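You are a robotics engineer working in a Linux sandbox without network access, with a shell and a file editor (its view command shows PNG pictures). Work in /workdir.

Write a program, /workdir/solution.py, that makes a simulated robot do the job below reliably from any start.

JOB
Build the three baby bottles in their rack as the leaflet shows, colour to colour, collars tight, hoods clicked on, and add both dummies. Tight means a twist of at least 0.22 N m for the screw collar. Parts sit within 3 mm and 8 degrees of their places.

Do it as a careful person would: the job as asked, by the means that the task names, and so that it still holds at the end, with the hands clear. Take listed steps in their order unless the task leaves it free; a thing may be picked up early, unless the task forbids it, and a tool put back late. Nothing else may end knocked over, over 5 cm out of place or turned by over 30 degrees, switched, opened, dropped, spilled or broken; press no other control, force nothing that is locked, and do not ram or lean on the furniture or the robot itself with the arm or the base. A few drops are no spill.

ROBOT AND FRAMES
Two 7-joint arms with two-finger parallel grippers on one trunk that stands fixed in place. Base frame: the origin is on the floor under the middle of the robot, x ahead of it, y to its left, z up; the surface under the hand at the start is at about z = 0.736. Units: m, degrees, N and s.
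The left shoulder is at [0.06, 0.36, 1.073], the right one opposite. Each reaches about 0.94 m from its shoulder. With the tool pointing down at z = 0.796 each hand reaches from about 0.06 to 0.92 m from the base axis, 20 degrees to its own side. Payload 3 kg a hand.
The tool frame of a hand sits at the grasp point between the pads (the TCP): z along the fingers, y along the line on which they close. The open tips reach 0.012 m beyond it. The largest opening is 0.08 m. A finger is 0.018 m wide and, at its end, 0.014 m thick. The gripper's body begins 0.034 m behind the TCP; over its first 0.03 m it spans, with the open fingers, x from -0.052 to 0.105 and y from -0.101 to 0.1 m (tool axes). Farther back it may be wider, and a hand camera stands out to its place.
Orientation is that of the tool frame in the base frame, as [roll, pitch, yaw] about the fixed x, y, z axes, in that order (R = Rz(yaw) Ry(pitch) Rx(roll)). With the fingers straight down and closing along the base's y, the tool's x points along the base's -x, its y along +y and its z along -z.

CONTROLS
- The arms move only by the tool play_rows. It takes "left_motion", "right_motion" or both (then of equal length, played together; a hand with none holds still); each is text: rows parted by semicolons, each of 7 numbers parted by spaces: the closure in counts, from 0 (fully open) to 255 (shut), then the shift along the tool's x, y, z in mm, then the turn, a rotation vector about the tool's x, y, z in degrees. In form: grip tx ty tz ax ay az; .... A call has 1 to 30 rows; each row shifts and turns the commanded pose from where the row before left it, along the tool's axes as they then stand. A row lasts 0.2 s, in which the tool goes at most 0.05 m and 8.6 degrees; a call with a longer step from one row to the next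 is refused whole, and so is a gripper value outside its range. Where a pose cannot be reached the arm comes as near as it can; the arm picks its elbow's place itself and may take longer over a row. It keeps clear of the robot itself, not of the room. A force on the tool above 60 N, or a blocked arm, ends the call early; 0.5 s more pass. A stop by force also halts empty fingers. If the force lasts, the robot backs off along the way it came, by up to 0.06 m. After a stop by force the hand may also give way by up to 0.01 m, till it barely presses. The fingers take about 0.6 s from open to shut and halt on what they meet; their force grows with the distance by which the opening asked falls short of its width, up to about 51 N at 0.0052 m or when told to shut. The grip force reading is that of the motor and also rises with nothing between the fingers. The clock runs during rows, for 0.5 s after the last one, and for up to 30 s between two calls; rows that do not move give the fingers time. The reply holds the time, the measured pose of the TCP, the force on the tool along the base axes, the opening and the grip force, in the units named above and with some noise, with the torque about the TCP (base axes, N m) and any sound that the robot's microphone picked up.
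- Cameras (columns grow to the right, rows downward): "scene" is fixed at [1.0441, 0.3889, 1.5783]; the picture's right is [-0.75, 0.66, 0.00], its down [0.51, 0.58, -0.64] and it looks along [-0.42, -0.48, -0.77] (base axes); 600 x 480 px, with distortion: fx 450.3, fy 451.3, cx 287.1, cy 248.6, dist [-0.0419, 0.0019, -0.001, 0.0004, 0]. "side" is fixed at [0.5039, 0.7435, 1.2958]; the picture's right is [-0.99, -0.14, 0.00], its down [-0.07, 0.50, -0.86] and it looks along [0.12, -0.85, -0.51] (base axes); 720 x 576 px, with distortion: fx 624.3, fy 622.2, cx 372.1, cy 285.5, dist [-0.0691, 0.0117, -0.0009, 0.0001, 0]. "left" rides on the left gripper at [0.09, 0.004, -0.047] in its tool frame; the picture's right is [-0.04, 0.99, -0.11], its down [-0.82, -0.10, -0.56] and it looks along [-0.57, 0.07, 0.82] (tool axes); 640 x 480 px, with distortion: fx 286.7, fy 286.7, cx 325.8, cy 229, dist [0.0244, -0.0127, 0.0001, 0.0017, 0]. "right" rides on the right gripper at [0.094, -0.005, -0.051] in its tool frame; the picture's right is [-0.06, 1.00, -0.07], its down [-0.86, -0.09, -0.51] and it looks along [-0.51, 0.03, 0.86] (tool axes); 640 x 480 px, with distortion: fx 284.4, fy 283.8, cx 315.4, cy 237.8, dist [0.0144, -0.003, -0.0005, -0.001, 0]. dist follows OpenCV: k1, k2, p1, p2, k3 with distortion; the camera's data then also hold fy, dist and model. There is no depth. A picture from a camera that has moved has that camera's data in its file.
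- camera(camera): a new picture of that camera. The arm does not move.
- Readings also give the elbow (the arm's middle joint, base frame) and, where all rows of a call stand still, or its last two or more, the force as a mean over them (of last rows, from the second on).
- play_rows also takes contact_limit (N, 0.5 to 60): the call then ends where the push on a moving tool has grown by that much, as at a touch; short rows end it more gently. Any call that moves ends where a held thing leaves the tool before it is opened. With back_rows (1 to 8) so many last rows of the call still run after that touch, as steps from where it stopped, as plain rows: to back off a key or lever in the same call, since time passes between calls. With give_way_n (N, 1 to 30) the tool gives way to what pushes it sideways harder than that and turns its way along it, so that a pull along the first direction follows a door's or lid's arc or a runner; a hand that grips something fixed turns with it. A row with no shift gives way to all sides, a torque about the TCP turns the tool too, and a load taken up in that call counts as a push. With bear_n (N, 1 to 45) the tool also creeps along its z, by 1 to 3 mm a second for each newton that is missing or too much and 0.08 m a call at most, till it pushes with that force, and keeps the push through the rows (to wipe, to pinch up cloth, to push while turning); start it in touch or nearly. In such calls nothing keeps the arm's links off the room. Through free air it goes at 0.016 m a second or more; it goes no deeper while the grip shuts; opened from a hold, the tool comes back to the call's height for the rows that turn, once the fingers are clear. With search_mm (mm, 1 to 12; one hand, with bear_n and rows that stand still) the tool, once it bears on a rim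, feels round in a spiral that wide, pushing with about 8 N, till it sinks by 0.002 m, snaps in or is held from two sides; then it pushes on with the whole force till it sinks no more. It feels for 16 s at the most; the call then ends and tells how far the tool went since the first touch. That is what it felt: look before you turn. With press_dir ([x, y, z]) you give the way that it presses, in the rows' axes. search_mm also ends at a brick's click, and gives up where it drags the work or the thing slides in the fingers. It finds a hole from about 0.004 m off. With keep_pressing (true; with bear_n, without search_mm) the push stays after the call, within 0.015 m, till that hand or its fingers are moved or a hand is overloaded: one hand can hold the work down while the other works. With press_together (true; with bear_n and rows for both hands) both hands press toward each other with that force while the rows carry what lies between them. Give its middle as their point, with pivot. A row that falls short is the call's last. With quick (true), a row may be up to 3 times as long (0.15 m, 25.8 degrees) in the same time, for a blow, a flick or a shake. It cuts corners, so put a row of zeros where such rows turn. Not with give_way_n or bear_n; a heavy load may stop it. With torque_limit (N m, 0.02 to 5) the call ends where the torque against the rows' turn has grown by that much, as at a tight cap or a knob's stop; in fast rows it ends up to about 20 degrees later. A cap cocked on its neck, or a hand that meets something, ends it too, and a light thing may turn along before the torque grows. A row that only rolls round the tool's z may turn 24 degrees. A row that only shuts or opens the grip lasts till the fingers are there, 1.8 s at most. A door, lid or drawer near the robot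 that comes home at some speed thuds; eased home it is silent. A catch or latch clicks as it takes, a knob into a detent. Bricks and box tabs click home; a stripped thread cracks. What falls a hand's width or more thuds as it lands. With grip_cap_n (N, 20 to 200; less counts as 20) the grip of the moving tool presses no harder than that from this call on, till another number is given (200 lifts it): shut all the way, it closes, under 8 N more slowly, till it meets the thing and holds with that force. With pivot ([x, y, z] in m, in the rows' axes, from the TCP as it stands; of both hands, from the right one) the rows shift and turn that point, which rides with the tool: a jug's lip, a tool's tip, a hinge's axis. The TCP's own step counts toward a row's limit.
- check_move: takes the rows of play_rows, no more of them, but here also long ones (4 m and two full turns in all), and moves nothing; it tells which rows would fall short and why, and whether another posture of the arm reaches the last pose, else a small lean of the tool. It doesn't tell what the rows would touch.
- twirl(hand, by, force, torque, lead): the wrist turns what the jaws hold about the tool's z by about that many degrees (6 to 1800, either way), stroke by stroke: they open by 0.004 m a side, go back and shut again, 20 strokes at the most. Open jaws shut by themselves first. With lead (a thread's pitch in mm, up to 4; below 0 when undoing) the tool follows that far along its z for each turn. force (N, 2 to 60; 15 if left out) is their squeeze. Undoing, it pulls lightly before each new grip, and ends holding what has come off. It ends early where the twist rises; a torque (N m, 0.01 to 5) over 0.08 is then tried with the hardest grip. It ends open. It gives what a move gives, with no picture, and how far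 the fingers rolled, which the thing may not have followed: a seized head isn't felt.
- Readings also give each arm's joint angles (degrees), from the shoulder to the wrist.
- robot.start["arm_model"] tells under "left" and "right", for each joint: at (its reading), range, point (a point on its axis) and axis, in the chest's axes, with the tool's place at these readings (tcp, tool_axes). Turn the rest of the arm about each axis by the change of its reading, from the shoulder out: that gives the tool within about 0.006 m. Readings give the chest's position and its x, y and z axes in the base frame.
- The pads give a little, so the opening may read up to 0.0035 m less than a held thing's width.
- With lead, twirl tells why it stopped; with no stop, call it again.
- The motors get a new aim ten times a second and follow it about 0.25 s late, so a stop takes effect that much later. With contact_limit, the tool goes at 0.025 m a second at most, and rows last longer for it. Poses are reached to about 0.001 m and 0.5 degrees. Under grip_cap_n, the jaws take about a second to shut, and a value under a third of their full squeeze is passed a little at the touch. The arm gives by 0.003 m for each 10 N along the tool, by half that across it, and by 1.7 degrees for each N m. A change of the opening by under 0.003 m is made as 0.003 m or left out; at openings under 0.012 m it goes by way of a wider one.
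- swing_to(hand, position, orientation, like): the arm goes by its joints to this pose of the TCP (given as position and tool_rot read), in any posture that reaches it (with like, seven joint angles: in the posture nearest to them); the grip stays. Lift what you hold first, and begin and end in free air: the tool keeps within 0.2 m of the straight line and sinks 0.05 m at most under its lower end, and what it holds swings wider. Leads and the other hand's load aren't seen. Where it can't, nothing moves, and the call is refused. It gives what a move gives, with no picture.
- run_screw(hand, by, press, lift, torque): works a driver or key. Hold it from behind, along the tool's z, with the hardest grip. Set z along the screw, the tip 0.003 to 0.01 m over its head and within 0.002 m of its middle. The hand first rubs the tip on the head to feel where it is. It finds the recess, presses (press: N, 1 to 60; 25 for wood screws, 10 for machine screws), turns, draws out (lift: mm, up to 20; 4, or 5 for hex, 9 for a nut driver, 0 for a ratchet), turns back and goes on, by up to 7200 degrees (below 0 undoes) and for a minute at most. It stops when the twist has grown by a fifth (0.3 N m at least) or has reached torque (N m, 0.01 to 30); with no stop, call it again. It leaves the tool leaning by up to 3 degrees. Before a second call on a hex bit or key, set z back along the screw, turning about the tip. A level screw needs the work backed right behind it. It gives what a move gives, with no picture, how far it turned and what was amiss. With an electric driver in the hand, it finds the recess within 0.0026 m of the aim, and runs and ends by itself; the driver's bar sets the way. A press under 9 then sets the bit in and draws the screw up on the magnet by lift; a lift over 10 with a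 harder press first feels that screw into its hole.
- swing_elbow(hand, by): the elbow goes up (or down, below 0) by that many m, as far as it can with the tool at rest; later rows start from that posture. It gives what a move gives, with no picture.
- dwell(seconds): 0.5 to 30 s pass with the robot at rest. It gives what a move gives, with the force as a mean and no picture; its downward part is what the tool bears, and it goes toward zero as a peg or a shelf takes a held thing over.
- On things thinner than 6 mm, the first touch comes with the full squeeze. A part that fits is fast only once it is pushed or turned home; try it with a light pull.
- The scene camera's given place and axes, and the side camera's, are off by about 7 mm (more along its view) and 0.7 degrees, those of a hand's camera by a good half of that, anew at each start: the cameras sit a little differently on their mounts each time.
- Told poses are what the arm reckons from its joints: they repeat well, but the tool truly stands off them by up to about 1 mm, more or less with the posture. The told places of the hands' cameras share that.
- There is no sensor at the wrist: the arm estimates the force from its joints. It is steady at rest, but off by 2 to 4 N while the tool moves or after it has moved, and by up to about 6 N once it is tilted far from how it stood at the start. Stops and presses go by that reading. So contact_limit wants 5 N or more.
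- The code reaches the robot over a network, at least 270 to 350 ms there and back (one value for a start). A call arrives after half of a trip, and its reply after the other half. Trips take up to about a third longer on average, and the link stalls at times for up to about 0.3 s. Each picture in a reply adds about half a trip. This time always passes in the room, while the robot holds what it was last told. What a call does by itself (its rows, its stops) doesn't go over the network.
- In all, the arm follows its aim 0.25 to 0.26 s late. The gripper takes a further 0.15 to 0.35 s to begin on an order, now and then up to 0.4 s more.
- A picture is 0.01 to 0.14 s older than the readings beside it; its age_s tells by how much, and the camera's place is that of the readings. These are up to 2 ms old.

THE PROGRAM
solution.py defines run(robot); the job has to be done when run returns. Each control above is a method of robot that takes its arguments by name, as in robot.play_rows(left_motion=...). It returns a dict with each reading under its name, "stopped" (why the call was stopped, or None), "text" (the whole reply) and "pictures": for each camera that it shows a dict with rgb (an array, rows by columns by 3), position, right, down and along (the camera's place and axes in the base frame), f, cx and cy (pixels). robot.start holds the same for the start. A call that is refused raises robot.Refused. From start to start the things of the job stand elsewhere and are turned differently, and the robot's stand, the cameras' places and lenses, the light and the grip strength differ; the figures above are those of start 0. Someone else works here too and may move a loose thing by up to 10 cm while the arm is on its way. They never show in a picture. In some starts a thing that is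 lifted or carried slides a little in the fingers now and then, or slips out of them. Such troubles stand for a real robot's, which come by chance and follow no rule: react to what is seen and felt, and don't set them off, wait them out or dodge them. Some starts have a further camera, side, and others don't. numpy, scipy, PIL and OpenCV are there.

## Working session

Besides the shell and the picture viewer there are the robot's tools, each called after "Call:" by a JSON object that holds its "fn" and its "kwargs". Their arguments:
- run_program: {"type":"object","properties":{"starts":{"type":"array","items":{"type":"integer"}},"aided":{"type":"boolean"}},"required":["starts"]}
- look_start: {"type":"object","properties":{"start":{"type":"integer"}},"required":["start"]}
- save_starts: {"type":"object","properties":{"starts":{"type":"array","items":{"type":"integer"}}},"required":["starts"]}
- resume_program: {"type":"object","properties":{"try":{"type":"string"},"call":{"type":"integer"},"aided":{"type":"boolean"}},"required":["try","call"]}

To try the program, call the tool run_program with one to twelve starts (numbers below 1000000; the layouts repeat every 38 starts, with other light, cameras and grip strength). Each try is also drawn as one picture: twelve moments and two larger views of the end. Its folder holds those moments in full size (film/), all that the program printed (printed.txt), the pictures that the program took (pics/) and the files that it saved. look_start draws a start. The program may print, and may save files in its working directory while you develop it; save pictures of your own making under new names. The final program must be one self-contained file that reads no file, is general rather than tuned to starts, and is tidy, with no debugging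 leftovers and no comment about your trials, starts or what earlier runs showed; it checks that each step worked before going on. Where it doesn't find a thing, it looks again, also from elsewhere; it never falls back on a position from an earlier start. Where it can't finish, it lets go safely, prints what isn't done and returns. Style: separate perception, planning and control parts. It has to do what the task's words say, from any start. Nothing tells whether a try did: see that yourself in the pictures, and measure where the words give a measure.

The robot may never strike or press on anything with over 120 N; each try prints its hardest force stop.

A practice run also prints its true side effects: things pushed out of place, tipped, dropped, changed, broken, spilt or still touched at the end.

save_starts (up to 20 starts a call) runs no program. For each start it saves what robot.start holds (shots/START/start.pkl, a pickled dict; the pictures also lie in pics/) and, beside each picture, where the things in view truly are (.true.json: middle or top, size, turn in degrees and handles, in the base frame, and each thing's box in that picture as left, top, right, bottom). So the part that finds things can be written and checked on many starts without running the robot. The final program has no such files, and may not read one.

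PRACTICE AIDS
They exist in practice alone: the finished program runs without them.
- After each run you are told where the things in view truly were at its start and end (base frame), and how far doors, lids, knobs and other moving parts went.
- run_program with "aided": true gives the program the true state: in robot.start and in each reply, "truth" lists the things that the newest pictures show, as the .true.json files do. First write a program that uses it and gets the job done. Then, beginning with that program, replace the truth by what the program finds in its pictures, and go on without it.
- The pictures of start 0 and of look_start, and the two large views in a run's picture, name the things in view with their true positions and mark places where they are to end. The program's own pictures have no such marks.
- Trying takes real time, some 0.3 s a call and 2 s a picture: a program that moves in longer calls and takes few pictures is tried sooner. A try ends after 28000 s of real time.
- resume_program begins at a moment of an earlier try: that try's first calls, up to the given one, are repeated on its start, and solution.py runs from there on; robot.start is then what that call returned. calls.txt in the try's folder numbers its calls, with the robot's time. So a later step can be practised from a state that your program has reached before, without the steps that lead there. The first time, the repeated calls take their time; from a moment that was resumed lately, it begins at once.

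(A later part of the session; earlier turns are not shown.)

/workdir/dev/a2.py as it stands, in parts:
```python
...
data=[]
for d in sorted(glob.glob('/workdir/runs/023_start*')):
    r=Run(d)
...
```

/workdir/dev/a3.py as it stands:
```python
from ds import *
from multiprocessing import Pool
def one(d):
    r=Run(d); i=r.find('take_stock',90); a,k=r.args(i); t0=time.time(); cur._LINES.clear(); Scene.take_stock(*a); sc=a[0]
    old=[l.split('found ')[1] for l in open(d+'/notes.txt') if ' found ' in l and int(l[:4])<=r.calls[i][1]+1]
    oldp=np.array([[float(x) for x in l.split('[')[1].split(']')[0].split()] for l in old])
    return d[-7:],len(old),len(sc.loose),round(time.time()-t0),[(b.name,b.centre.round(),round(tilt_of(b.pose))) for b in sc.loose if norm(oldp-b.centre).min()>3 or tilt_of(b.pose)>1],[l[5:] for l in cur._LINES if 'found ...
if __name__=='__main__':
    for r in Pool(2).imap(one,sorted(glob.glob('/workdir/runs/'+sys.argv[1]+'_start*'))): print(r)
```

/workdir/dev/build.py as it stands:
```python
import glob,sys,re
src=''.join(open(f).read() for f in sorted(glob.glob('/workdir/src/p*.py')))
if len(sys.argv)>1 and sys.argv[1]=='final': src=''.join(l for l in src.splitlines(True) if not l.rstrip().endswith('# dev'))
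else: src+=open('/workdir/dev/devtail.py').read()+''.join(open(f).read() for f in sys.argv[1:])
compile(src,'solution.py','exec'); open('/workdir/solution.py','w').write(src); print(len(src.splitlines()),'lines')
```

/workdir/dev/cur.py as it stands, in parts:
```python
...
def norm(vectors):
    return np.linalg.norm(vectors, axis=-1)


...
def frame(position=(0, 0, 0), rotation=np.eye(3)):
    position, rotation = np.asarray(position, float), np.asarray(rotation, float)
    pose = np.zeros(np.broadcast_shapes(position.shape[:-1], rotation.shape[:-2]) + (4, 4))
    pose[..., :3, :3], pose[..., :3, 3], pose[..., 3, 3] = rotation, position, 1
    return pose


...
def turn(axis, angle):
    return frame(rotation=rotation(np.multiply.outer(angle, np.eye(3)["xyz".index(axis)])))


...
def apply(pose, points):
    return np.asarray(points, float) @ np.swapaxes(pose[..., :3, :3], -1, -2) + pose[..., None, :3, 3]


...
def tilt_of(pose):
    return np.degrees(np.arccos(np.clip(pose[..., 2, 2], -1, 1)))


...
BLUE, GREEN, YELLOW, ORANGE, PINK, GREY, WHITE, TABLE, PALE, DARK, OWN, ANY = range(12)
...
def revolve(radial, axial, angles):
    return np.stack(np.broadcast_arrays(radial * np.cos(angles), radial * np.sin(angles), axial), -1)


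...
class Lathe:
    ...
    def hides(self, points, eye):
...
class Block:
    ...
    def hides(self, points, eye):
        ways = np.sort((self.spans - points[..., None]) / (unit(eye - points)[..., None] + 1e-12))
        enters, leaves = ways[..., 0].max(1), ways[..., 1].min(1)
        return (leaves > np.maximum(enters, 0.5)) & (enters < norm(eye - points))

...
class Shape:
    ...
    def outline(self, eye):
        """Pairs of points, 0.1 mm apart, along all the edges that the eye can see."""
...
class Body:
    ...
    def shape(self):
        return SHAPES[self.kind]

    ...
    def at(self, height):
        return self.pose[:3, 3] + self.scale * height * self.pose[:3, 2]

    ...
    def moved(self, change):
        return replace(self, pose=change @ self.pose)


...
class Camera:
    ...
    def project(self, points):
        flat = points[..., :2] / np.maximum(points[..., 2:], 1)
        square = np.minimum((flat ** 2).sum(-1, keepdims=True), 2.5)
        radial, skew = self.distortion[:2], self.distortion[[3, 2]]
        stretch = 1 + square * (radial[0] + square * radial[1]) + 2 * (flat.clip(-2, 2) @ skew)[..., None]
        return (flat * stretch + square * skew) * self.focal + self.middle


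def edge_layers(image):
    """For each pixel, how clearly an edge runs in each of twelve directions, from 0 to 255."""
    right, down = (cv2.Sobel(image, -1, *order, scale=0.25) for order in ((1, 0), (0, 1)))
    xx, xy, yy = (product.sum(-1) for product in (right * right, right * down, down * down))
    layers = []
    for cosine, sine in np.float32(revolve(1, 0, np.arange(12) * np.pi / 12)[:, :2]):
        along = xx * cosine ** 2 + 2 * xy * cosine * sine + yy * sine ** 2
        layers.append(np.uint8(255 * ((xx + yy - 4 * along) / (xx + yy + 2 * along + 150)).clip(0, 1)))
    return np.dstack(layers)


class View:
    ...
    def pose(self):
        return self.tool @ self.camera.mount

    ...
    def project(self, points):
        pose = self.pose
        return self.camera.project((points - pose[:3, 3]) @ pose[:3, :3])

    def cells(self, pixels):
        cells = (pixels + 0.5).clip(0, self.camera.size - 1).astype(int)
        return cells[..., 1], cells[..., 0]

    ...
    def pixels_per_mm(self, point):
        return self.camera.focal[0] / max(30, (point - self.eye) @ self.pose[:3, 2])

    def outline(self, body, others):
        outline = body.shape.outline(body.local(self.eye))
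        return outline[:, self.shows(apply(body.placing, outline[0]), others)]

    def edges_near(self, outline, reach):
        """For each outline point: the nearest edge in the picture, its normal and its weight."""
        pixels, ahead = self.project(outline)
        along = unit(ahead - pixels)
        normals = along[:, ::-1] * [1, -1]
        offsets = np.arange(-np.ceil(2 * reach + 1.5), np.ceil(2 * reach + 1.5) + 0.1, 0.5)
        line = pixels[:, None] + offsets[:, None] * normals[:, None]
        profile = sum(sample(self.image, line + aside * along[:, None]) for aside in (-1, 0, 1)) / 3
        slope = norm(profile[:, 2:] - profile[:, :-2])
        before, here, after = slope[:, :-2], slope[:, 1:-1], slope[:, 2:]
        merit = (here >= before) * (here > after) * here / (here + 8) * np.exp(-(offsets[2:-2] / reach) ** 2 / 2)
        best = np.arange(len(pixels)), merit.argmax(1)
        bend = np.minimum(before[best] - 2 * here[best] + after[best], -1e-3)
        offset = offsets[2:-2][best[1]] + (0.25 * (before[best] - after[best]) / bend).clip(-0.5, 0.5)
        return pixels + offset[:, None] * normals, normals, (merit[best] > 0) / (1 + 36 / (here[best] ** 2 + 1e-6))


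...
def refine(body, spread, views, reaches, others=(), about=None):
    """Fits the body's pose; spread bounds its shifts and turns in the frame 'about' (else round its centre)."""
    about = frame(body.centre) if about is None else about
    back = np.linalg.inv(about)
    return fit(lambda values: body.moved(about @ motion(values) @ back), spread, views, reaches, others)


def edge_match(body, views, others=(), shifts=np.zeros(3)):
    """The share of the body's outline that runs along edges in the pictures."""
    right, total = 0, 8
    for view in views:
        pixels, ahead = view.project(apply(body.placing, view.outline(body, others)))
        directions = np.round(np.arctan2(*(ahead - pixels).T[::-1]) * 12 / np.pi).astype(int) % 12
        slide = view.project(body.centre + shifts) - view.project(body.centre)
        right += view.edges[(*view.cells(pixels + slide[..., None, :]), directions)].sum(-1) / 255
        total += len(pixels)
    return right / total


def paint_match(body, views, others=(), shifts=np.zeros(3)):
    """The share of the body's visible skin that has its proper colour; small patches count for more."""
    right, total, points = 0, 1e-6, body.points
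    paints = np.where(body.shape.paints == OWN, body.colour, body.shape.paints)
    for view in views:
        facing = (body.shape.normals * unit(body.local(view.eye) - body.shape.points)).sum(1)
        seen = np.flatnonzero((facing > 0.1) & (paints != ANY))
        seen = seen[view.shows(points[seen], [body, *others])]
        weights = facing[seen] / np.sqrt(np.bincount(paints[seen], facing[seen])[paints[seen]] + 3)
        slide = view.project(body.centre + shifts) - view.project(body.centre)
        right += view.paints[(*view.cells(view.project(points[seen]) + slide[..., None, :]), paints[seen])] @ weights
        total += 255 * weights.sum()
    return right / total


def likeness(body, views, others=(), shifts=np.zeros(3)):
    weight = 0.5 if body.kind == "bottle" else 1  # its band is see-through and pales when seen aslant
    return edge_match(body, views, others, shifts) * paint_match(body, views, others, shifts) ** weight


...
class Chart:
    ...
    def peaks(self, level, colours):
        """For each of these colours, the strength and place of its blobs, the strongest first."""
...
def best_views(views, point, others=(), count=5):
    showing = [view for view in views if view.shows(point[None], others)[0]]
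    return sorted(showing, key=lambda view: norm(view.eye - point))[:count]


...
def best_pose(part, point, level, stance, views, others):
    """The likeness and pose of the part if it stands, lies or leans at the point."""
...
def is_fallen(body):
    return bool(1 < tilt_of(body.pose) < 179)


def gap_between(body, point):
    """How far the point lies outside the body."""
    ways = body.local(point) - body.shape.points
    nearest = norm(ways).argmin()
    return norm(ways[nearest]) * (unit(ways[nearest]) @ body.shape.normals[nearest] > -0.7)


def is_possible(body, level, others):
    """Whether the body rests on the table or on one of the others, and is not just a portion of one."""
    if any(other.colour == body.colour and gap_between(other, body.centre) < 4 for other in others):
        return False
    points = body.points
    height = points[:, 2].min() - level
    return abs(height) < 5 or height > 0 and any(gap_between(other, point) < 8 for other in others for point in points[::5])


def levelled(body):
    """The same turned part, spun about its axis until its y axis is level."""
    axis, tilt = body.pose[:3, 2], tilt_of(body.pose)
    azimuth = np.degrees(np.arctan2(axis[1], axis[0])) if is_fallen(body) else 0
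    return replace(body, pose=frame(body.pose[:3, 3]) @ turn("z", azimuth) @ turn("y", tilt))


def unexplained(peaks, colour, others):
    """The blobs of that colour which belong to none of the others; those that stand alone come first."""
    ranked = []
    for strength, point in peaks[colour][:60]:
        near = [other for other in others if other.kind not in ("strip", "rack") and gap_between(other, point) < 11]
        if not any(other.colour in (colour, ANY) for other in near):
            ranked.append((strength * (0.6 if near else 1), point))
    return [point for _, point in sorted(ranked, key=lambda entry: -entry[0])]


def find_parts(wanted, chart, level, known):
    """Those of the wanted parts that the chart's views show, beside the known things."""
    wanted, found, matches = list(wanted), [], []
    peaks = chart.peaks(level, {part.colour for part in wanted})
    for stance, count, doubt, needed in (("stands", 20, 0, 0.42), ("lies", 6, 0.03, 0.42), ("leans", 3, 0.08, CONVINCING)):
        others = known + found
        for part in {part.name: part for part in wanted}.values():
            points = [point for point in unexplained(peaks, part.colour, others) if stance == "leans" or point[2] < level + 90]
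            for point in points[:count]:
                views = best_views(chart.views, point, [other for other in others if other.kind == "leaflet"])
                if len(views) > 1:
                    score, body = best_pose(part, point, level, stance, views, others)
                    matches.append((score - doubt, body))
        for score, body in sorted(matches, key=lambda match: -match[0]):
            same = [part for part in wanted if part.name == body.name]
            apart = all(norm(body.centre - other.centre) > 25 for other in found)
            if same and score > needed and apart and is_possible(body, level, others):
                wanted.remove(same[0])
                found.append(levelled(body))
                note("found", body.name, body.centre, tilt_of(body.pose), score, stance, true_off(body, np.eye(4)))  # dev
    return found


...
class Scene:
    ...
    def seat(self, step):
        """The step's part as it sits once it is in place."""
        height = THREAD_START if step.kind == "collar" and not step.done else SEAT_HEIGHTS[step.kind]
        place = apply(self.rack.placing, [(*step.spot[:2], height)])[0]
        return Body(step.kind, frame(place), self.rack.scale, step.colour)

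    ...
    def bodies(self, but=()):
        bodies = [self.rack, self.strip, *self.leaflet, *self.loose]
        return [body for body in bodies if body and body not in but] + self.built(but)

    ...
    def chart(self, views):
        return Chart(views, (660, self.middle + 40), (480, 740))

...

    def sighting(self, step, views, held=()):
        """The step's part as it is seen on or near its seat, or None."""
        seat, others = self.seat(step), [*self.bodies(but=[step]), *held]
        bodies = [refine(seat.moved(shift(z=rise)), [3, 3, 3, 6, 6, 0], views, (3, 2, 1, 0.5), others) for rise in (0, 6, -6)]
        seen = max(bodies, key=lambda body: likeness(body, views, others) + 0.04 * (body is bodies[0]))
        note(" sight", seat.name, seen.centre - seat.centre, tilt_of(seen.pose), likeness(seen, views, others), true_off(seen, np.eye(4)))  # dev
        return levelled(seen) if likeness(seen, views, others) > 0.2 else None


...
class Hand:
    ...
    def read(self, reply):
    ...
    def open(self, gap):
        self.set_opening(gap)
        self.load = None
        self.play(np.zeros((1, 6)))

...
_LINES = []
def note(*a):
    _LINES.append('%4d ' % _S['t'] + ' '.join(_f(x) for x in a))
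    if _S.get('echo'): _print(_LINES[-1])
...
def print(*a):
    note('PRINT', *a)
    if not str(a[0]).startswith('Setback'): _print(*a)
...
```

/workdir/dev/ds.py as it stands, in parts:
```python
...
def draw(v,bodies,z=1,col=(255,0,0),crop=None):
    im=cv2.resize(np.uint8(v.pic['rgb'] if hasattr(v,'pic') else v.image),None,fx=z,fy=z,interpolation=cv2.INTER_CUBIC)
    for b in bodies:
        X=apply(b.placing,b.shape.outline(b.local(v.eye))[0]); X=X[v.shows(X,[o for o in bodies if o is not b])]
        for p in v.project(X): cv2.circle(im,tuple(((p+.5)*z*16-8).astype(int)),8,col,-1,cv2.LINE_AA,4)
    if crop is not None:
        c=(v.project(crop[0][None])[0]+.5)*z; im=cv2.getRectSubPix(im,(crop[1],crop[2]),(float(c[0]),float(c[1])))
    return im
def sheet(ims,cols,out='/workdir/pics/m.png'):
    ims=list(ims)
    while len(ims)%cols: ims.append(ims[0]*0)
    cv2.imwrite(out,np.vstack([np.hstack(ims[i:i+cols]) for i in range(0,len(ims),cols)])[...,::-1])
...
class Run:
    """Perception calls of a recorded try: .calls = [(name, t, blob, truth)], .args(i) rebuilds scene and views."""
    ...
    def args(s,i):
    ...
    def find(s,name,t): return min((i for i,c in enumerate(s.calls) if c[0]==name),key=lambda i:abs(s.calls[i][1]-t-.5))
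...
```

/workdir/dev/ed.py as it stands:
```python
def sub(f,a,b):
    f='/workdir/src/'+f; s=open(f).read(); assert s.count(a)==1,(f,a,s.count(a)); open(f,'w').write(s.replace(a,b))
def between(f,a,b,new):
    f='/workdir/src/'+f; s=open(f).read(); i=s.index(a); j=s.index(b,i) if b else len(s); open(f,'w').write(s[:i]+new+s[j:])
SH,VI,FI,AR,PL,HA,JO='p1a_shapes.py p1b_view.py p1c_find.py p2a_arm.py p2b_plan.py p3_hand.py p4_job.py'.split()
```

View /workdir/pics/m.png

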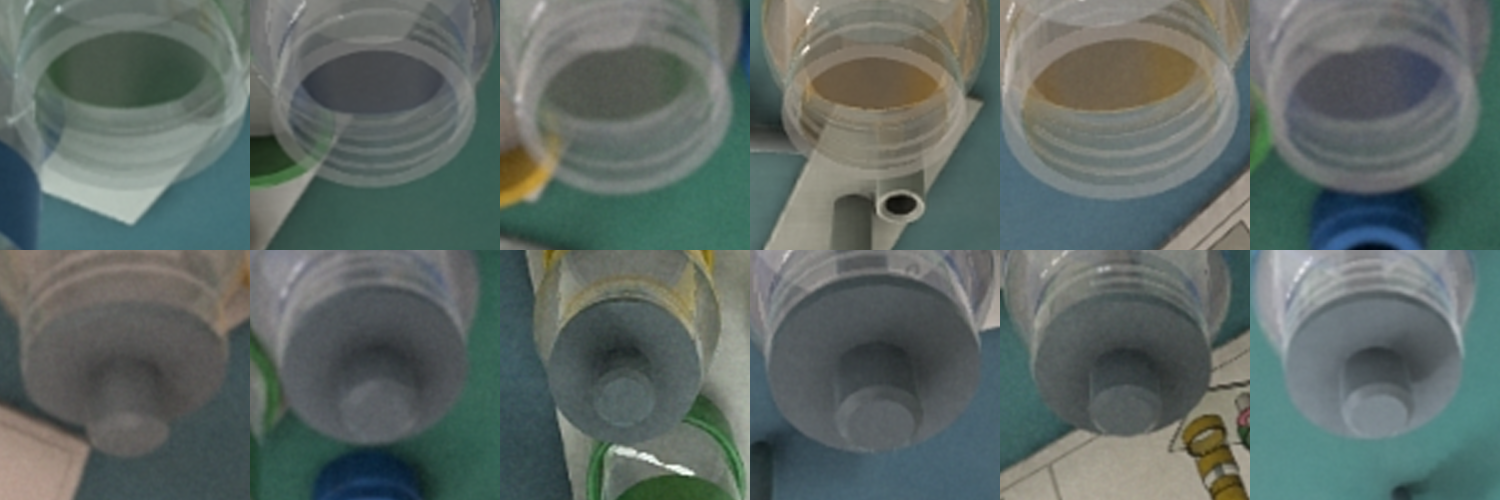

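```bash
cd /workdir/dev; export OMP_NUM_THREADS=1 OPENBLAS_NUM_THREADS=1; cat > e1.py <<'E'
from ed import *
sub(VI,'''    def edges_near(''','''    def edges_along(self, outline, slide=0):
        """For each outline point, slid by that many pixels: how clearly the picture has that edge, from 0 to 1."""
        pixels, ahead = self.project(outline)
        directions = np.round(np.arctan2(*(ahead - pixels).T[::-1]) * 12 / np.pi).astype(int) % 12
        return self.edges[(*self.cells(pixels + slide), directions)] / np.float32(255)

    def edges_near(''')
between(VI,'''        pixels, ahead = view.project(apply(body.placing, view.outline(body, others)))''','def paint_match','''        outline = apply(body.placing, view.outline(body, others))
        slide = view.project(body.centre + shifts) - view.project(body.centre)
        right += view.edges_along(outline, slide[..., None, :]).sum(-1)
        total += outline.shape[1]
    return right / total


def covers(body, beneath, views, others):
    """Whether the edges that only the body has show more clearly than those which it would hide on the thing beneath."""
    own, hidden = [0], [0]
    for view in views:
        upper, lower = (apply(thing.placing, view.outline(thing, [other for other in others if other is not thing]))
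                        for thing in (body, beneath))
        apart = norm(view.project(upper[0])[:, None] - view.project(lower[0])) > 2 * view.pixels_per_mm(body.centre)
        own.extend(view.edges_along(upper[:, apart.all(1)]))
        hidden.extend(view.edges_along(lower[:, apart.all(0) & body.hides(lower[0], view.eye)]))
    note(" covers", body.name, np.mean(own), np.mean(hidden))  # dev
    return np.mean(own) > np.mean(hidden)


''')
E
python3 e1.py; cat > a4.py <<'E'
from ds import *
from multiprocessing import Pool
import collections
def one(d):
    r=Run(d); out=[]
    def test(sc,st,views,tag,p):
        be=sc.seat(st.below[-1]); others=sc.bodies(but=[st,st.below[-1]])+[be]
        b=refine(sc.seat(st),[3,3,3,6,6,0],views,(3,2,1,.5),others); covers(b,be,views,others); out.append((st.kind+tag,p,*map(float,cur._LINES[-1].split()[-2:])))
    for i,c in enumerate(r.calls):
        if c[0]=='sighting':
            (sc,step,views),k=r.args(i)
            if step.below: test(sc,step,views,'',1)
            nxt=[s for s in sc.steps if s.below[-1:]==[step]]
            if nxt: step.placed=True; test(sc,nxt[0],views,'',0)
        elif c[0] in('update','track'):
            S=pickle.loads(c[2])[0][0]['steps']
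            if not S[0]['placed'] or S[8]['placed']: continue
            a,k=r.args(i); sc,views=a[0],a[-1]
            for st,up in zip(sc.steps[3:6],sc.steps[6:9]):
                V=best_views(views,sc.seat(st).at(55),sc.bodies(but=[st,*st.below]))
                if V and st.below[0].placed and not up.placed: test(sc,st,V,c[0],int(st.placed))
        elif c[0]=='take_stock':
            (sc,views),k=r.args(i); sc=r.args(i+1)[0][0]
            for be in sc.loose:
                if be.kind=='bottle':
                    V=best_views(views,be.at(105),sc.leaflet,3); others=sc.bodies()
                    b=refine(Body('vent',frame(be.at(60.2)),be.scale,GREY),[3,3,3,6,6,0],V,(3,2,1,.5),others); covers(b,be,V,others); out.append(('ventfar',0,*map(float,cur._LINES[-1].split()[-2:])))
    return out
if __name__=='__main__':
    D=collections.defaultdict(list)
    for r in Pool(2).imap(one,sorted(glob.glob('/workdir/runs/'+sys.argv[1]+'_start*'))):
        for k,p,a,b in r: D[k,p].append((a,b,a/(b+.001)))
    for k in sorted(D): a=np.array(D[k]); print(k,len(a),*np.percentile(a,[0,10,50,90,100],axis=0).T.clip(0,9))
E
time python3 a4.py 023
```

```text
('collar', 0) 24 [0.03 0.05 0.08 0.14 0.17] [0.07 0.14 0.29 0.53 0.63] [0.09 0.13 0.3  0.63 1.83]
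('collar', 1) 48 [0.51 0.58 0.67 0.73 0.78] [0.   0.01 0.05 0.14 0.18] [3.65 4.76 9.   9.   9.  ]
('hood', 0) 48 [0.   0.01 0.05 0.11 0.18] [0.16 0.35 0.52 0.65 0.72] [0.   0.01 0.1  0.24 0.33]
('hood', 1) 22 [0.47 0.48 0.57 0.73 0.84] [0.01 0.01 0.03 0.05 0.07] [7.87 9.   9.   9.   9.  ]
('teat', 0) 24 [0.01 0.02 0.04 0.08 0.17] [0.   0.09 0.2  0.39 0.62] [0.05 0.06 0.23 0.37 9.  ]
('teat', 1) 24 [0.35 0.4  0.46 0.51 0.55] [0.01 0.02 0.03 0.07 0.08] [5.93 6.4  9.   9.   9.  ]
('vent', 0) 24 [0.   0.03 0.07 0.13 0.14] [0.19 0.32 0.45 0.58 0.7 ] [0.   0.05 0.14 0.31 0.56]
('vent', 1) 24 [0.29 0.38 0.51 0.57 0.69] [0.01 0.01 0.03 0.08 0.13] [4.27 6.86 9.   9.   9.  ]
('ventfar', 0) 24 [0.01 0.03 0.06 0.08 0.12] [0.43 0.51 0.61 0.7  0.72] [0.02 0.05 0.1  0.14 0.23]
('venttrack', 0) 1 [0.12 0.12 0.12 0.12 0.12] [0.15 0.15 0.15 0.15 0.15] [0.79 0.79 0.79 0.79 0.79]
('ventupdate', 0) 4 [0.08 0.09 0.12 0.21 0.25] [0.26 0.26 0.33 0.39 0.4 ] [0.2  0.24 0.38 0.77 0.92]
('ventupdate', 1) 5 [0.44 0.45 0.52 0.63 0.67] [0.02 0.04 0.09 0.19 0.25] [1.75 3.07 5.71 9.   9.  ]
real	0m23.580s
user	0m43.737s
sys	0m2.050s
```

```bash
cd /workdir/dev; export OMP_NUM_THREADS=1 OPENBLAS_NUM_THREADS=1; cat > e1.py <<'E'
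from ed import *
sub(VI,'return np.mean(own) > np.mean(hidden)','return np.mean(own) > 1.2 * np.mean(hidden)')
between(FI,'def is_possible(','def levelled','''def is_possible(body, level, views, others):
    """Whether the body rests on the table or on one of the others, and is not just a portion of one."""
    if any(other.colour == body.colour and gap_between(other, body.centre) < 4 for other in others):
        return False
    points = body.points
    if points[:, 2].min() < level + 5:
        return points[:, 2].min() > level - 8
    bearers = [other for other in others if any(gap_between(other, point) < 8 for point in points[::5])]
    return bool(bearers) and all(covers(body, other, views, others) for other in bearers if other.kind == "bottle")


''')
sub(FI,'matches.append((score - doubt, body))','matches.append((score - doubt, body, views))')
sub(FI,'for score, body in sorted(matches','for score, body, views in sorted(matches')
sub(FI,'is_possible(body, level, others):\n                wanted','is_possible(body, level, views, known + found):\n                wanted')
sub(FI,'''        return levelled(seen) if likeness(seen, views, others) > 0.2 else None''','''        if likeness(seen, views, others) < 0.2:
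            return None
        beneath = step.below[-1:]
        others = self.bodies(but=[step, *beneath])
        return levelled(seen) if all(covers(seen, self.seat(lower), views, others) for lower in beneath) else None''')
sub(FI,'def sighting(self, step, views, held=()):','def sighting(self, step, views):')
sub(FI,'seat, others = self.seat(step), [*self.bodies(but=[step]), *held]','seat, others = self.seat(step), self.bodies(but=[step])')
E
python3 e1.py; cat > a5.py <<'E'
from ds import *
from multiprocessing import Pool
def layers(image,gain,c,k):
    m=image.mean(-1,keepdims=True); image=m+gain*(image-m)
    right, down = (cv2.Sobel(image, -1, *order, scale=0.25) for order in ((1, 0), (0, 1)))
    xx, xy, yy = (product.sum(-1) for product in (right * right, right * down, down * down))
    L=[]; fl=c+k*np.median(xx+yy)
    for cosine, sine in np.float32(revolve(1, 0, np.arange(12) * np.pi / 12)[:, :2]):
        along = xx * cosine ** 2 + 2 * xy * cosine * sine + yy * sine ** 2
        L.append(np.uint8(255 * ((xx + yy - 4 * along) / (xx + yy + 2 * along + fl)).clip(0, 1)))
    return np.dstack(L),np.median(xx+yy)
VAR=[(1,150,0),(1,30,4),(1,15,2),(2,50,4),(2,20,2),(3,50,2)]
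def one(d):
    r=Run(d); i=r.find('take_stock',90); (sc,views),k=r.args(i); sc=r.args(i+1)[0][0]; out=[]
    ch=sc.chart(views); pk=ch.peaks(sc.level,{GREY})
    for var in VAR:
        for v in views: v.edges,med=layers(v.image,*var)
        t=[(b.kind,likeness(b,best_views(views,b.centre,sc.leaflet),sc.bodies(but=[b]))) for b in sc.loose]
        part=[b for b in sc.loose if b.kind=='vent'][0]; f=[0]
        for p in [p for p in unexplained(pk,GREY,sc.bodies()) if p[2]<sc.level+90][:6]:
            V=best_views(views,p,sc.leaflet)
            if len(V)>1:
                for st in('stands','lies'):
                    s,b=best_pose(part,p,sc.level,st,V,sc.bodies())
                    if is_possible(b,sc.level,V,sc.bodies()): f.append(s)
        out.append((min(s for k,s in t if k=='vent'),min(s for k,s in t if k!='vent'),max(f),med))
    return out
if __name__=='__main__':
    R=np.array(Pool(2).map(one,sorted(glob.glob('/workdir/runs/023_start*'))))
    print(R[:,0,3])
    for j,v in enumerate(VAR): print(v); print(R[:,j,:3].T)
E
time python3 a5.py
```

```text
[19.64  3.87 13.44  7.44  8.69  9.59 10.15  4.83]
(1, 150, 0)
[[0.46 0.33 0.47 0.35 0.49 0.48 0.43 0.42]
 [0.45 0.44 0.5  0.41 0.53 0.51 0.36 0.42]
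 [0.24 0.23 0.28 0.41 0.34 0.3  0.4  0.26]]
(1, 30, 4)
[[0.47 0.38 0.51 0.38 0.52 0.49 0.48 0.44]
 [0.47 0.45 0.53 0.46 0.54 0.53 0.37 0.42]
 [0.23 0.27 0.33 0.39 0.37 0.33 0.45 0.24]]
(1, 15, 2)
[[0.5  0.4  0.54 0.4  0.53 0.52 0.5  0.46]
 [0.5  0.46 0.55 0.5  0.55 0.55 0.38 0.43]
 [0.26 0.3  0.36 0.42 0.39 0.35 0.43 0.26]]
(2, 50, 4)
[[0.46 0.38 0.5  0.37 0.51 0.47 0.48 0.42]
 [0.5  0.48 0.57 0.48 0.56 0.56 0.4  0.42]
 [0.24 0.25 0.31 0.45 0.37 0.32 0.45 0.24]]
(2, 20, 2)
[[0.49 0.41 0.54 0.4  0.52 0.51 0.5  0.45]
 [0.52 0.48 0.57 0.51 0.57 0.57 0.4  0.44]
 [0.25 0.28 0.34 0.48 0.4  0.28 0.43 0.26]]
(3, 50, 2)
[[0.47 0.4  0.52 0.39 0.52 0.49 0.48 0.43]
 [0.52 0.49 0.58 0.52 0.57 0.57 0.41 0.45]
 [0.25 0.27 0.31 0.47 0.39 0.27 0.42 0.26]]
real	3m14.455s
user	6m18.922s
sys	0m2.316s
```

```bash
cd /workdir/dev; export OMP_NUM_THREADS=1 OPENBLAS_NUM_THREADS=1; cat > a6.py <<'E'
from ds import *
from multiprocessing import Pool
def one(d):
    r=Run(d); i=r.find('take_stock',90); (sc,views),k=r.args(i); sc=r.args(i+1)[0][0]; out=[]
    ch=sc.chart(views); pk=ch.peaks(sc.level,{GREY})
    part=[b for b in sc.loose if b.kind=='vent'][0]; f=[]
    for p in [p for p in unexplained(pk,GREY,sc.bodies()) if p[2]<sc.level+90][:6]:
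        V=best_views(views,p,sc.leaflet)
        if len(V)>1:
            for st in('stands','lies'):
                s,b=best_pose(part,p,sc.level,st,V,sc.bodies())
                if is_possible(b,sc.level,V,sc.bodies()): f.append((s,b,V))
    s,b,V=max(f,key=lambda x:x[0]); print(d[-7:],s,b.centre,tilt_of(b.pose),len(V))
    return [draw(v,[b],3,crop=(b.centre,260,260)) for v in (V*2)[:3]]
if __name__=='__main__':
    R=Pool(2).map(one,['/workdir/runs/023_start%d'%s for s in (20,35,25,30)]); sheet(sum(R,[]),6)
E
time python3 a6.py
```

```text
start35 0.4045632042356518 [527.69 507.82 764.72] 134.29581613237497 5
start30 0.29994873640941955 [482.76 241.16 762.29] 136.19423827981356 5
start20 0.41211950255504187 [593.61 226.74 774.4 ] 0.0 5
start25 0.34001408141386474 [461.88 370.04 765.77] 141.86084622238292 5
real	0m18.159s
user	0m34.522s
sys	0m0.974s
```

View /workdir/pics/m.png

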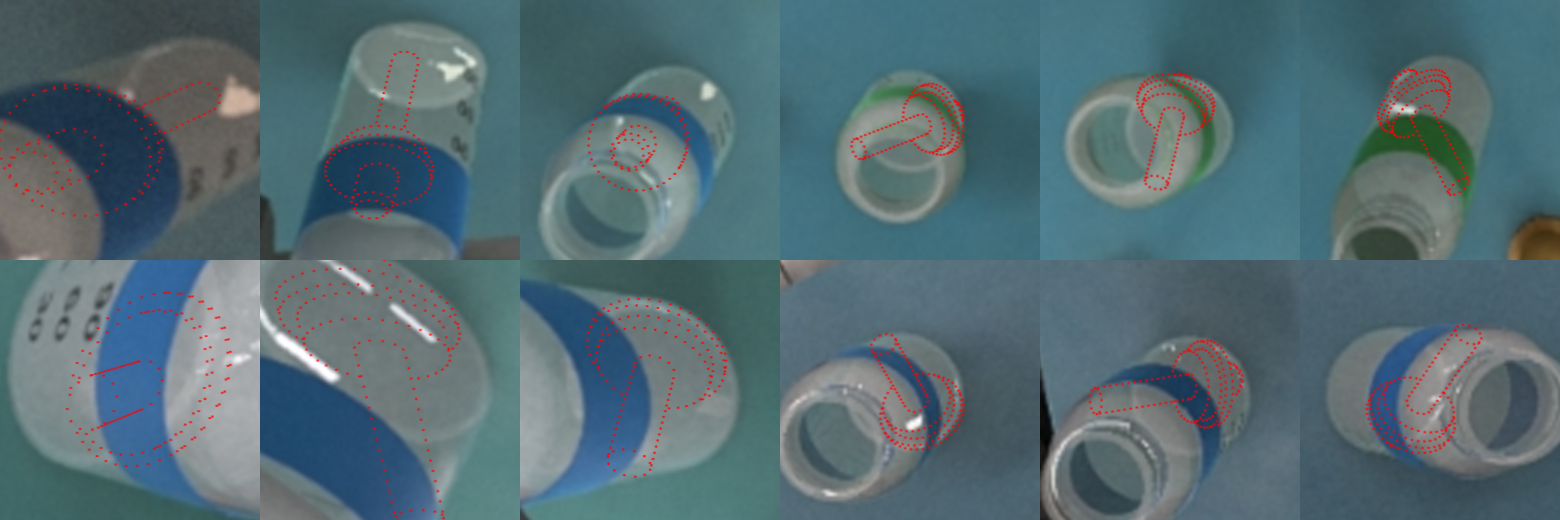

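```bash
cd /workdir/dev; export OMP_NUM_THREADS=1 OPENBLAS_NUM_THREADS=1; cat > e1.py <<'E'
from ed import *
sub(VI,'    layers = []\n','    layers, grain = [], 25 + 3 * np.median(xx + yy)\n')
sub(VI,'2 * along + 150','2 * along + grain')
sub(VI,'right, total = 0, 8','right, total = 0, 20')
sub(FI,'if any(other.colour == body.colour and gap_between(other, body.centre) < 4 for other in others):','if any(gap_between(other, body.centre) < 4 for other in others if other.colour == body.colour or other.kind == "bottle"):')
between(FI,'        near = [other for other in others if other.kind not in','            ranked.append','''        gaps = {other: gap_between(other, point) for other in others if other.kind not in ("strip", "rack")}
        near = [other for other in gaps if gaps[other] < 11]
        if not any(other.colour in (colour, ANY) or other.kind == "bottle" and gaps[other] < 4 for other in near):
''')
E
python3 e1.py; python3 a3.py 023; python3 build.py x_drop.py
```

```text
('_start0', 17, 17, 10, [], [])
('start10', 17, 17, 32, [('vent', array([ 566., -318.,  744.]), 75)], ['found vent [565.8 -317.5 744.1] 75.3 0.34 leans '])
('_start2', 17, 17, 10, [], [])
('start20', 17, 17, 37, [('teat', array([560.,  85., 757.]), 2)], ['found teat [559.8 85.5 756.6] 1.96 0.43 leans ', 'found vent [950.1 -257.2 769.8] 0.00 0.41 leans '])
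('start25', 17, 17, 9, [], [])
('start30', 17, 17, 10, [], [])
('start35', 17, 17, 21, [('dummy', array([ 756., -199.,  758.]), 68)], ['found dummy [755.8 -199.1 757.8] 68.2 0.38 leans ', 'found teat [461.0 637.1 762.1] 0.00 0.37 leans '])
('_start4', 17, 17, 14, [('dummy', array([ 829., -359.,  753.]), 68)], ['found dummy [828.8 -358.8 753.3] 67.5 0.40 leans '])
2001 lines
```

```bash
cd /workdir/dev; cat > e1.py <<'E'
from ed import *
between(FI,'def levelled(','def unexplained','''def levelled(body):
    """The same turned part, spun about its axis until its y axis is level, and plumb if it nearly is."""
    axis, tilt = body.pose[:3, 2], tilt_of(body.pose)
    azimuth, tilt = (np.degrees(np.arctan2(axis[1], axis[0])), tilt) if is_fallen(body) else (0, 180 * (tilt > 90))
    spun = replace(body, pose=turn("z", azimuth) @ turn("y", tilt))
    return spun.moved(frame(body.centre - spun.centre))


''')
sub(FI,'return bool(1 < tilt_of(body.pose) < 179)','return bool(5 < tilt_of(body.pose) < 175)')
s=open('/workdir/src/'+FI).read().replace('    spun = replace(body, pose=turn','    turned = replace(body, pose=turn').replace('return spun.moved(frame(body.centre - spun.centre))','return turned.moved(frame(body.centre - turned.centre))'); open('/workdir/src/'+FI,'w').write(s)
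E
python3 e1.py; python3 build.py x_drop.py
```

```text
2002 lines
```

Call:
{"fn": "run_program", "kwargs": {"starts": [3,5,6,7,8,9], "aided": true}}

```text
start 3: the program ran to its end; ended at 768 s after 319 calls; force stops 0; side effects: baby vent1 was dropped, not set down; picture: runs/024_start3/film.png
truly, at the start (base frame, m): bottle rack middle [0.702, 0.053, 0.757], turned -103.0 degrees; baby bottle middle [0.928, 0.254, 0.791], turned 110.0 degrees; air vent middle [0.573, 0.065, 0.769], turned -150.0 degrees; bottle teat middle [0.562, 0.223, 0.758], turned -151.0 degrees; baby bottle middle [0.65, 0.361, 0.791], turned -136.0 degrees; air vent middle [0.47, -0.225, 0.769], turned 78.0 degrees; bottle teat middle [0.75, 0.206, 0.758], turned 58.0 degrees; baby bottle middle [0.851, 0.136, 0.791], turned 112.0 degrees; air vent middle [0.693, -0.516, 0.769], turned -157.0 degrees; bottle teat middle [0.57, -0.341, 0.758], turned -46.0 degrees; baby dummy middle [0.682, -0.186, 0.76], turned -124.0 degrees; baby dummy middle [0.807, -0.112, 0.76], turned -91.0 degrees; screw collar middle [0.523, -0.018, 0.752], turned -110.0 degrees; bottle hood middle [0.617, -0.467, 0.759], turned 86.0 degrees; screw collar middle [0.59, -0.253, 0.752], turned -111.0 degrees; bottle hood middle [0.842, 0.07, 0.759], turned 20.0 degrees
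truly, at the end (base frame, m): bottle rack middle [0.702, 0.054, 0.757], turned -103.0 degrees; baby bottle middle [0.74, 0.135, 0.798], turned -153.0 degrees; air vent middle [0.741, 0.134, 0.834], turned -128.0 degrees; bottle teat middle [0.74, 0.135, 0.869], turned -135.0 degrees; baby bottle middle [0.722, 0.05, 0.798], turned -155.0 degrees; air vent middle [0.713, 0.006, 0.758], turned 87.0 degrees; bottle teat middle [0.75, 0.206, 0.758], turned 58.0 degrees; baby bottle middle [0.703, -0.035, 0.798], turned -138.0 degrees; air vent middle [0.722, 0.051, 0.834], turned -120.0 degrees; bottle teat middle [0.723, 0.05, 0.869], turned 45.0 degrees; baby dummy middle [0.682, -0.186, 0.76], turned -124.0 degrees; baby dummy middle [0.807, -0.112, 0.76], turned -91.0 degrees; screw collar middle [0.74, 0.135, 0.855], turned -168.0 degrees; bottle hood middle [0.617, -0.467, 0.759], turned 86.0 degrees; screw collar middle [0.59, -0.253, 0.752], turned -111.0 degrees; bottle hood middle [0.54, -0.13, 0.759], turned 90.0 degrees
Giving up: the hands can't be freed for another try.
Not done: the vent at the yellow ring; the teat at the yellow ring; the collar at the blue ring; the collar at the green ring; the collar at the yellow ring; the hood at the blue ring; the hood at the green ring; the hood at the yellow ring; dummy 1; dummy 2.
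setbacks 16 twists

start 5: the program ran to its end; ended at 1475 s after 673 calls; force stops 0; side effects: baby green was dropped, not set down; picture: runs/024_start5/film.png
truly, at the start (base frame, m): bottle rack middle [0.592, 0.127, 0.756], turned -173.0 degrees; baby bottle middle [0.64, 0.313, 0.789], turned -166.0 degrees; air vent middle [0.703, -0.434, 0.768], turned -155.0 degrees; bottle teat middle [0.407, 0.224, 0.757], turned -97.0 degrees; baby bottle middle [0.477, 0.3, 0.789], turned 156.0 degrees; air vent middle [0.446, -0.065, 0.768], turned -104.0 degrees; bottle teat middle [0.331, 0.282, 0.757], turned 3.0 degrees; baby bottle middle [0.506, 0.464, 0.789], turned -34.0 degrees; air vent middle [0.629, -0.058, 0.768], turned -148.0 degrees; bottle teat middle [0.537, 0.373, 0.757], turned -141.0 degrees; baby dummy middle [0.649, 0.008, 0.759], turned -166.0 degrees; baby dummy middle [0.81, -0.215, 0.759], turned 18.0 degrees; screw collar middle [0.914, -0.202, 0.751], turned 76.0 degrees; bottle hood middle [0.513, -0.226, 0.758], turned 149.0 degrees; screw collar middle [0.623, -0.275, 0.751], turned -149.0 degrees; bottle hood middle [0.751, 0.02, 0.758], turned -130.0 degrees
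truly, at the end (base frame, m): bottle rack middle [0.593, 0.127, 0.756], turned -173.0 degrees; baby bottle middle [0.679, 0.119, 0.795], turned 174.0 degrees; air vent middle [0.596, 0.108, 0.83], turned -165.0 degrees; bottle teat middle [0.68, 0.119, 0.865], turned -115.0 degrees; baby bottle middle [0.595, 0.107, 0.795], turned -73.0 degrees; air vent middle [0.512, 0.098, 0.83], turned -86.0 degrees; bottle teat middle [0.512, 0.098, 0.865], turned 118.0 degrees; baby bottle middle [0.512, 0.098, 0.795], turned 61.0 degrees; air vent middle [0.68, 0.119, 0.83], turned -138.0 degrees; bottle teat middle [0.596, 0.107, 0.865], turned -15.0 degrees; baby dummy middle [0.631, 0.163, 0.769], turned -108.0 degrees; baby dummy middle [0.547, 0.153, 0.769], turned -122.0 degrees; screw collar middle [0.873, -0.011, 0.754], turned -17.0 degrees; bottle hood middle [0.513, -0.226, 0.758], turned 149.0 degrees; screw collar middle [0.595, 0.107, 0.845], turned -174.0 degrees; bottle hood middle [0.595, 0.107, 0.869], turned -81.0 degrees
Not done: the collar at the blue ring; the hood at the blue ring.
setbacks 17 twists 0.44 0.46

start 6: the program ran to its end; ended at 1597 s after 727 calls; force stops 0; side effects: baby blue was dropped, not set down; picture: runs/024_start6/film.png
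truly, at the start (base frame, m): bottle rack middle [0.624, -0.103, 0.756], turned 87.0 degrees; baby bottle middle [0.758, 0.077, 0.789], turned 61.0 degrees; air vent middle [0.795, -0.24, 0.768], turned -25.0 degrees; bottle teat middle [0.715, -0.621, 0.756], turned 156.0 degrees; baby bottle middle [0.76, -0.08, 0.789], turned 159.0 degrees; air vent middle [0.648, -0.45, 0.772], turned -108.0 degrees; bottle teat middle [0.473, -0.274, 0.756], turned -152.0 degrees; baby bottle middle [0.931, 0.14, 0.789], turned 9.0 degrees; air vent middle [0.765, -0.383, 0.768], turned -136.0 degrees; bottle teat middle [0.663, 0.087, 0.756], turned -32.0 degrees; baby dummy middle [0.466, -0.21, 0.759], turned 94.0 degrees; baby dummy middle [0.603, -0.332, 0.759], turned 75.0 degrees; screw collar middle [0.786, 0.19, 0.751], turned -158.0 degrees; bottle hood middle [0.457, -0.373, 0.758], turned 172.0 degrees; screw collar middle [0.57, -0.44, 0.751], turned -78.0 degrees; bottle hood middle [0.378, -0.555, 0.758], turned 85.0 degrees
truly, at the end (base frame, m): bottle rack middle [0.626, -0.099, 0.756], turned 86.0 degrees; baby bottle middle [0.6, -0.183, 0.796], turned -178.0 degrees; air vent middle [0.801, -0.222, 0.75], turned -21.0 degrees; bottle teat middle [0.601, -0.183, 0.866], turned -140.0 degrees; baby bottle middle [0.607, -0.099, 0.796], turned -48.0 degrees; air vent middle [0.6, -0.183, 0.831], turned 54.0 degrees; bottle teat middle [0.473, -0.274, 0.756], turned -152.0 degrees; baby bottle middle [0.613, -0.013, 0.796], turned -151.0 degrees; air vent middle [0.607, -0.099, 0.831], turned 169.0 degrees; bottle teat middle [0.607, -0.099, 0.866], turned 56.0 degrees; baby dummy middle [0.655, -0.144, 0.769], turned 27.0 degrees; baby dummy middle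 [0.661, -0.059, 0.769], turned 19.0 degrees; screw collar middle [0.6, -0.183, 0.846], turned 91.0 degrees; bottle hood middle [0.6, -0.183, 0.87], turned -157.0 degrees; screw collar middle [0.607, -0.099, 0.846], turned -131.0 degrees; bottle hood middle [0.607, -0.099, 0.87], turned -21.0 degrees
Not done: the vent at the yellow ring; the teat at the yellow ring; the collar at the yellow ring; the hood at the yellow ring.
setbacks 18 twists 0.23 0.29 0.20 0.32

start 7: the program ran to its end; ended at 1750 s after 793 calls; force stops 0; side effects: baby blue was dropped, not set down; picture: runs/024_start7/film.png
truly, at the start (base frame, m): bottle rack middle [0.606, 0.068, 0.752], turned -92.0 degrees; baby bottle middle [0.432, 0.257, 0.788], turned 122.0 degrees; air vent middle [0.781, 0.014, 0.765], turned 116.0 degrees; bottle teat middle [0.525, 0.245, 0.753], turned -24.0 degrees; baby bottle middle [0.734, 0.229, 0.788], turned 38.0 degrees; air vent middle [0.54, -0.304, 0.765], turned -175.0 degrees; bottle teat middle [0.548, 0.41, 0.753], turned -84.0 degrees; baby bottle middle [0.822, 0.349, 0.788], turned 178.0 degrees; air vent middle [0.829, -0.29, 0.765], turned -46.0 degrees; bottle teat middle [0.462, 0.159, 0.753], turned 115.0 degrees; baby dummy middle [0.484, -0.092, 0.756], turned 173.0 degrees; baby dummy middle [0.789, -0.075, 0.756], turned -99.0 degrees; screw collar middle [0.452, 0.008, 0.747], turned -156.0 degrees; bottle hood middle [0.483, -0.232, 0.754], turned -53.0 degrees; screw collar middle [0.575, -0.408, 0.747], turned -103.0 degrees; bottle hood middle [0.615, -0.244, 0.754], turned 151.0 degrees
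truly, at the end (base frame, m): bottle rack middle [0.607, 0.083, 0.752], turned -92.0 degrees; baby bottle middle [0.633, 0.174, 0.795], turned 123.0 degrees; air vent middle [0.624, -0.009, 0.834], turned 41.0 degrees; bottle teat middle [0.633, 0.175, 0.872], turned 91.0 degrees; baby bottle middle [0.63, 0.083, 0.795], turned 100.0 degrees; air vent middle [0.63, 0.084, 0.834], turned -62.0 degrees; bottle teat middle [0.623, -0.009, 0.872], turned 21.0 degrees; baby bottle middle [0.624, -0.009, 0.795], turned 151.0 degrees; air vent middle [0.633, 0.175, 0.834], turned 20.0 degrees; bottle teat middle [0.63, 0.084, 0.872], turned 159.0 degrees; baby dummy middle [0.572, 0.039, 0.766], turned -101.0 degrees; baby dummy middle [0.576, 0.131, 0.766], turned -129.0 degrees; screw collar middle [0.633, 0.174, 0.85], turned 89.0 degrees; bottle hood middle [0.633, 0.174, 0.876], turned -44.0 degrees; screw collar middle [0.63, 0.083, 0.85], turned -99.0 degrees; bottle hood middle [0.63, 0.083, 0.876], turned 171.0 degrees
Not done: the collar at the yellow ring; the hood at the yellow ring.
setbacks 6 twists 0.31 0.44 0.39

start 8: the program ran to its end; ended at 1734 s after 749 calls; force stops 0; side effects: none; picture: runs/024_start8/film.png
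truly, at the start (base frame, m): bottle rack middle [0.516, 0.013, 0.761], turned -22.0 degrees; baby bottle middle [0.468, 0.357, 0.796], turned 77.0 degrees; air vent middle [0.711, -0.284, 0.774], turned -124.0 degrees; bottle teat middle [0.589, 0.36, 0.762], turned -108.0 degrees; baby bottle middle [0.732, 0.122, 0.796], turned 48.0 degrees; air vent middle [0.511, -0.166, 0.774], turned -128.0 degrees; bottle teat middle [0.733, 0.413, 0.762], turned -49.0 degrees; baby bottle middle [0.685, 0.293, 0.796], turned -170.0 degrees; air vent middle [0.697, -0.022, 0.774], turned 163.0 degrees; bottle teat middle [0.65, 0.136, 0.762], turned -45.0 degrees; baby dummy middle [0.653, -0.501, 0.765], turned 9.0 degrees; baby dummy middle [0.456, -0.454, 0.765], turned 88.0 degrees; screw collar middle [0.416, -0.377, 0.756], turned -171.0 degrees; bottle hood middle [0.518, -0.372, 0.763], turned 179.0 degrees; screw collar middle [0.5, -0.234, 0.756], turned 5.0 degrees; bottle hood middle [0.431, -0.18, 0.763], turned 165.0 degrees
truly, at the end (base frame, m): bottle rack middle [0.517, 0.014, 0.761], turned -22.0 degrees; baby bottle middle [0.441, 0.068, 0.803], turned -75.0 degrees; air vent middle [0.526, 0.034, 0.841], turned -10.0 degrees; bottle teat middle [0.609, 0.0, 0.879], turned -52.0 degrees; baby bottle middle [0.525, 0.034, 0.803], turned 125.0 degrees; air vent middle [0.441, 0.068, 0.841], turned -23.0 degrees; bottle teat middle [0.526, 0.034, 0.879], turned -5.0 degrees; baby bottle middle [0.609, 0.0, 0.803], turned -119.0 degrees; air vent middle [0.609, 0.0, 0.841], turned -107.0 degrees; baby dummy middle [0.462, 0.001, 0.775], turned -59.0 degrees; baby dummy middle [0.547, -0.033, 0.775], turned -13.0 degrees; screw collar middle [0.441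, 0.068, 0.857], turned -73.0 degrees; bottle hood middle [0.441, 0.068, 0.883], turned -77.0 degrees; screw collar middle [0.525, 0.034, 0.857], turned 16.0 degrees; bottle hood middle [0.525, 0.034, 0.883], turned -175.0 degrees; screw collar middle [0.609, 0.0, 0.857], turned 8.0 degrees
All three bottles are built and both dummies are in.
setbacks 13 twists 0.46 0.40 0.44

start 9: the program ran to its end; ended at 802 s after 338 calls; force stops 0; side effects: none; picture: runs/024_start9/film.png
truly, at the start (base frame, m): bottle rack middle [0.598, 0.054, 0.766], turned -95.0 degrees; baby bottle middle [0.635, 0.43, 0.799], turned -35.0 degrees; air vent middle [0.586, -0.328, 0.778], turned -177.0 degrees; bottle teat middle [0.644, 0.312, 0.767], turned -136.0 degrees; baby bottle middle [0.719, 0.181, 0.799], turned 164.0 degrees; air vent middle [0.697, -0.46, 0.778], turned -6.0 degrees; bottle teat middle [0.855, 0.4, 0.767], turned -118.0 degrees; baby bottle middle [0.537, 0.277, 0.799], turned -104.0 degrees; air vent middle [0.745, 0.024, 0.778], turned -36.0 degrees; bottle teat middle [0.398, 0.389, 0.767], turned 137.0 degrees; baby dummy middle [0.852, -0.339, 0.769], turned -178.0 degrees; baby dummy middle [0.719, -0.285, 0.774], turned 94.0 degrees; screw collar middle [0.482, -0.027, 0.761], turned 87.0 degrees; bottle hood middle [0.644, -0.319, 0.768], turned 177.0 degrees; screw collar middle [0.514, -0.12, 0.761], turned -51.0 degrees; bottle hood middle [0.629, -0.107, 0.768], turned 87.0 degrees
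truly, at the end (base frame, m): bottle rack middle [0.598, 0.054, 0.766], turned -95.0 degrees; baby bottle middle [0.626, 0.137, 0.806], turned -64.0 degrees; air vent middle [0.626, 0.137, 0.841], turned -136.0 degrees; bottle teat middle [0.644, 0.312, 0.767], turned -136.0 degrees; baby bottle middle [0.618, 0.053, 0.806], turned 157.0 degrees; air vent middle [0.619, 0.053, 0.841], turned 33.0 degrees; bottle teat middle [0.855, 0.4, 0.767], turned -118.0 degrees; baby bottle middle [0.608, -0.031, 0.806], turned -53.0 degrees; air vent middle [0.608, -0.031, 0.841], turned -151.0 degrees; bottle teat middle [0.398, 0.389, 0.767], turned 137.0 degrees; baby dummy middle [0.852, -0.339, 0.769], turned -178.0 degrees; baby dummy middle [0.719, -0.285, 0.774], turned 94.0 degrees; screw collar middle [0.482, -0.027, 0.761], turned 87.0 degrees; bottle hood middle [0.644, -0.319, 0.768], turned 177.0 degrees; screw collar middle [0.514, -0.12, 0.761], turned -51.0 degrees; bottle hood middle [0.629, -0.107, 0.768], turned 87.0 degrees
Giving up: the hands can't be freed for another try.
Not done: the vent at the yellow ring; the teat at the blue ring; the teat at the green ring; the teat at the yellow ring; the collar at the blue ring; the collar at the green ring; the collar at the yellow ring; the hood at the blue ring; the hood at the green ring; the hood at the yellow ring; dummy 1; dummy 2.
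setbacks 10 twists
```

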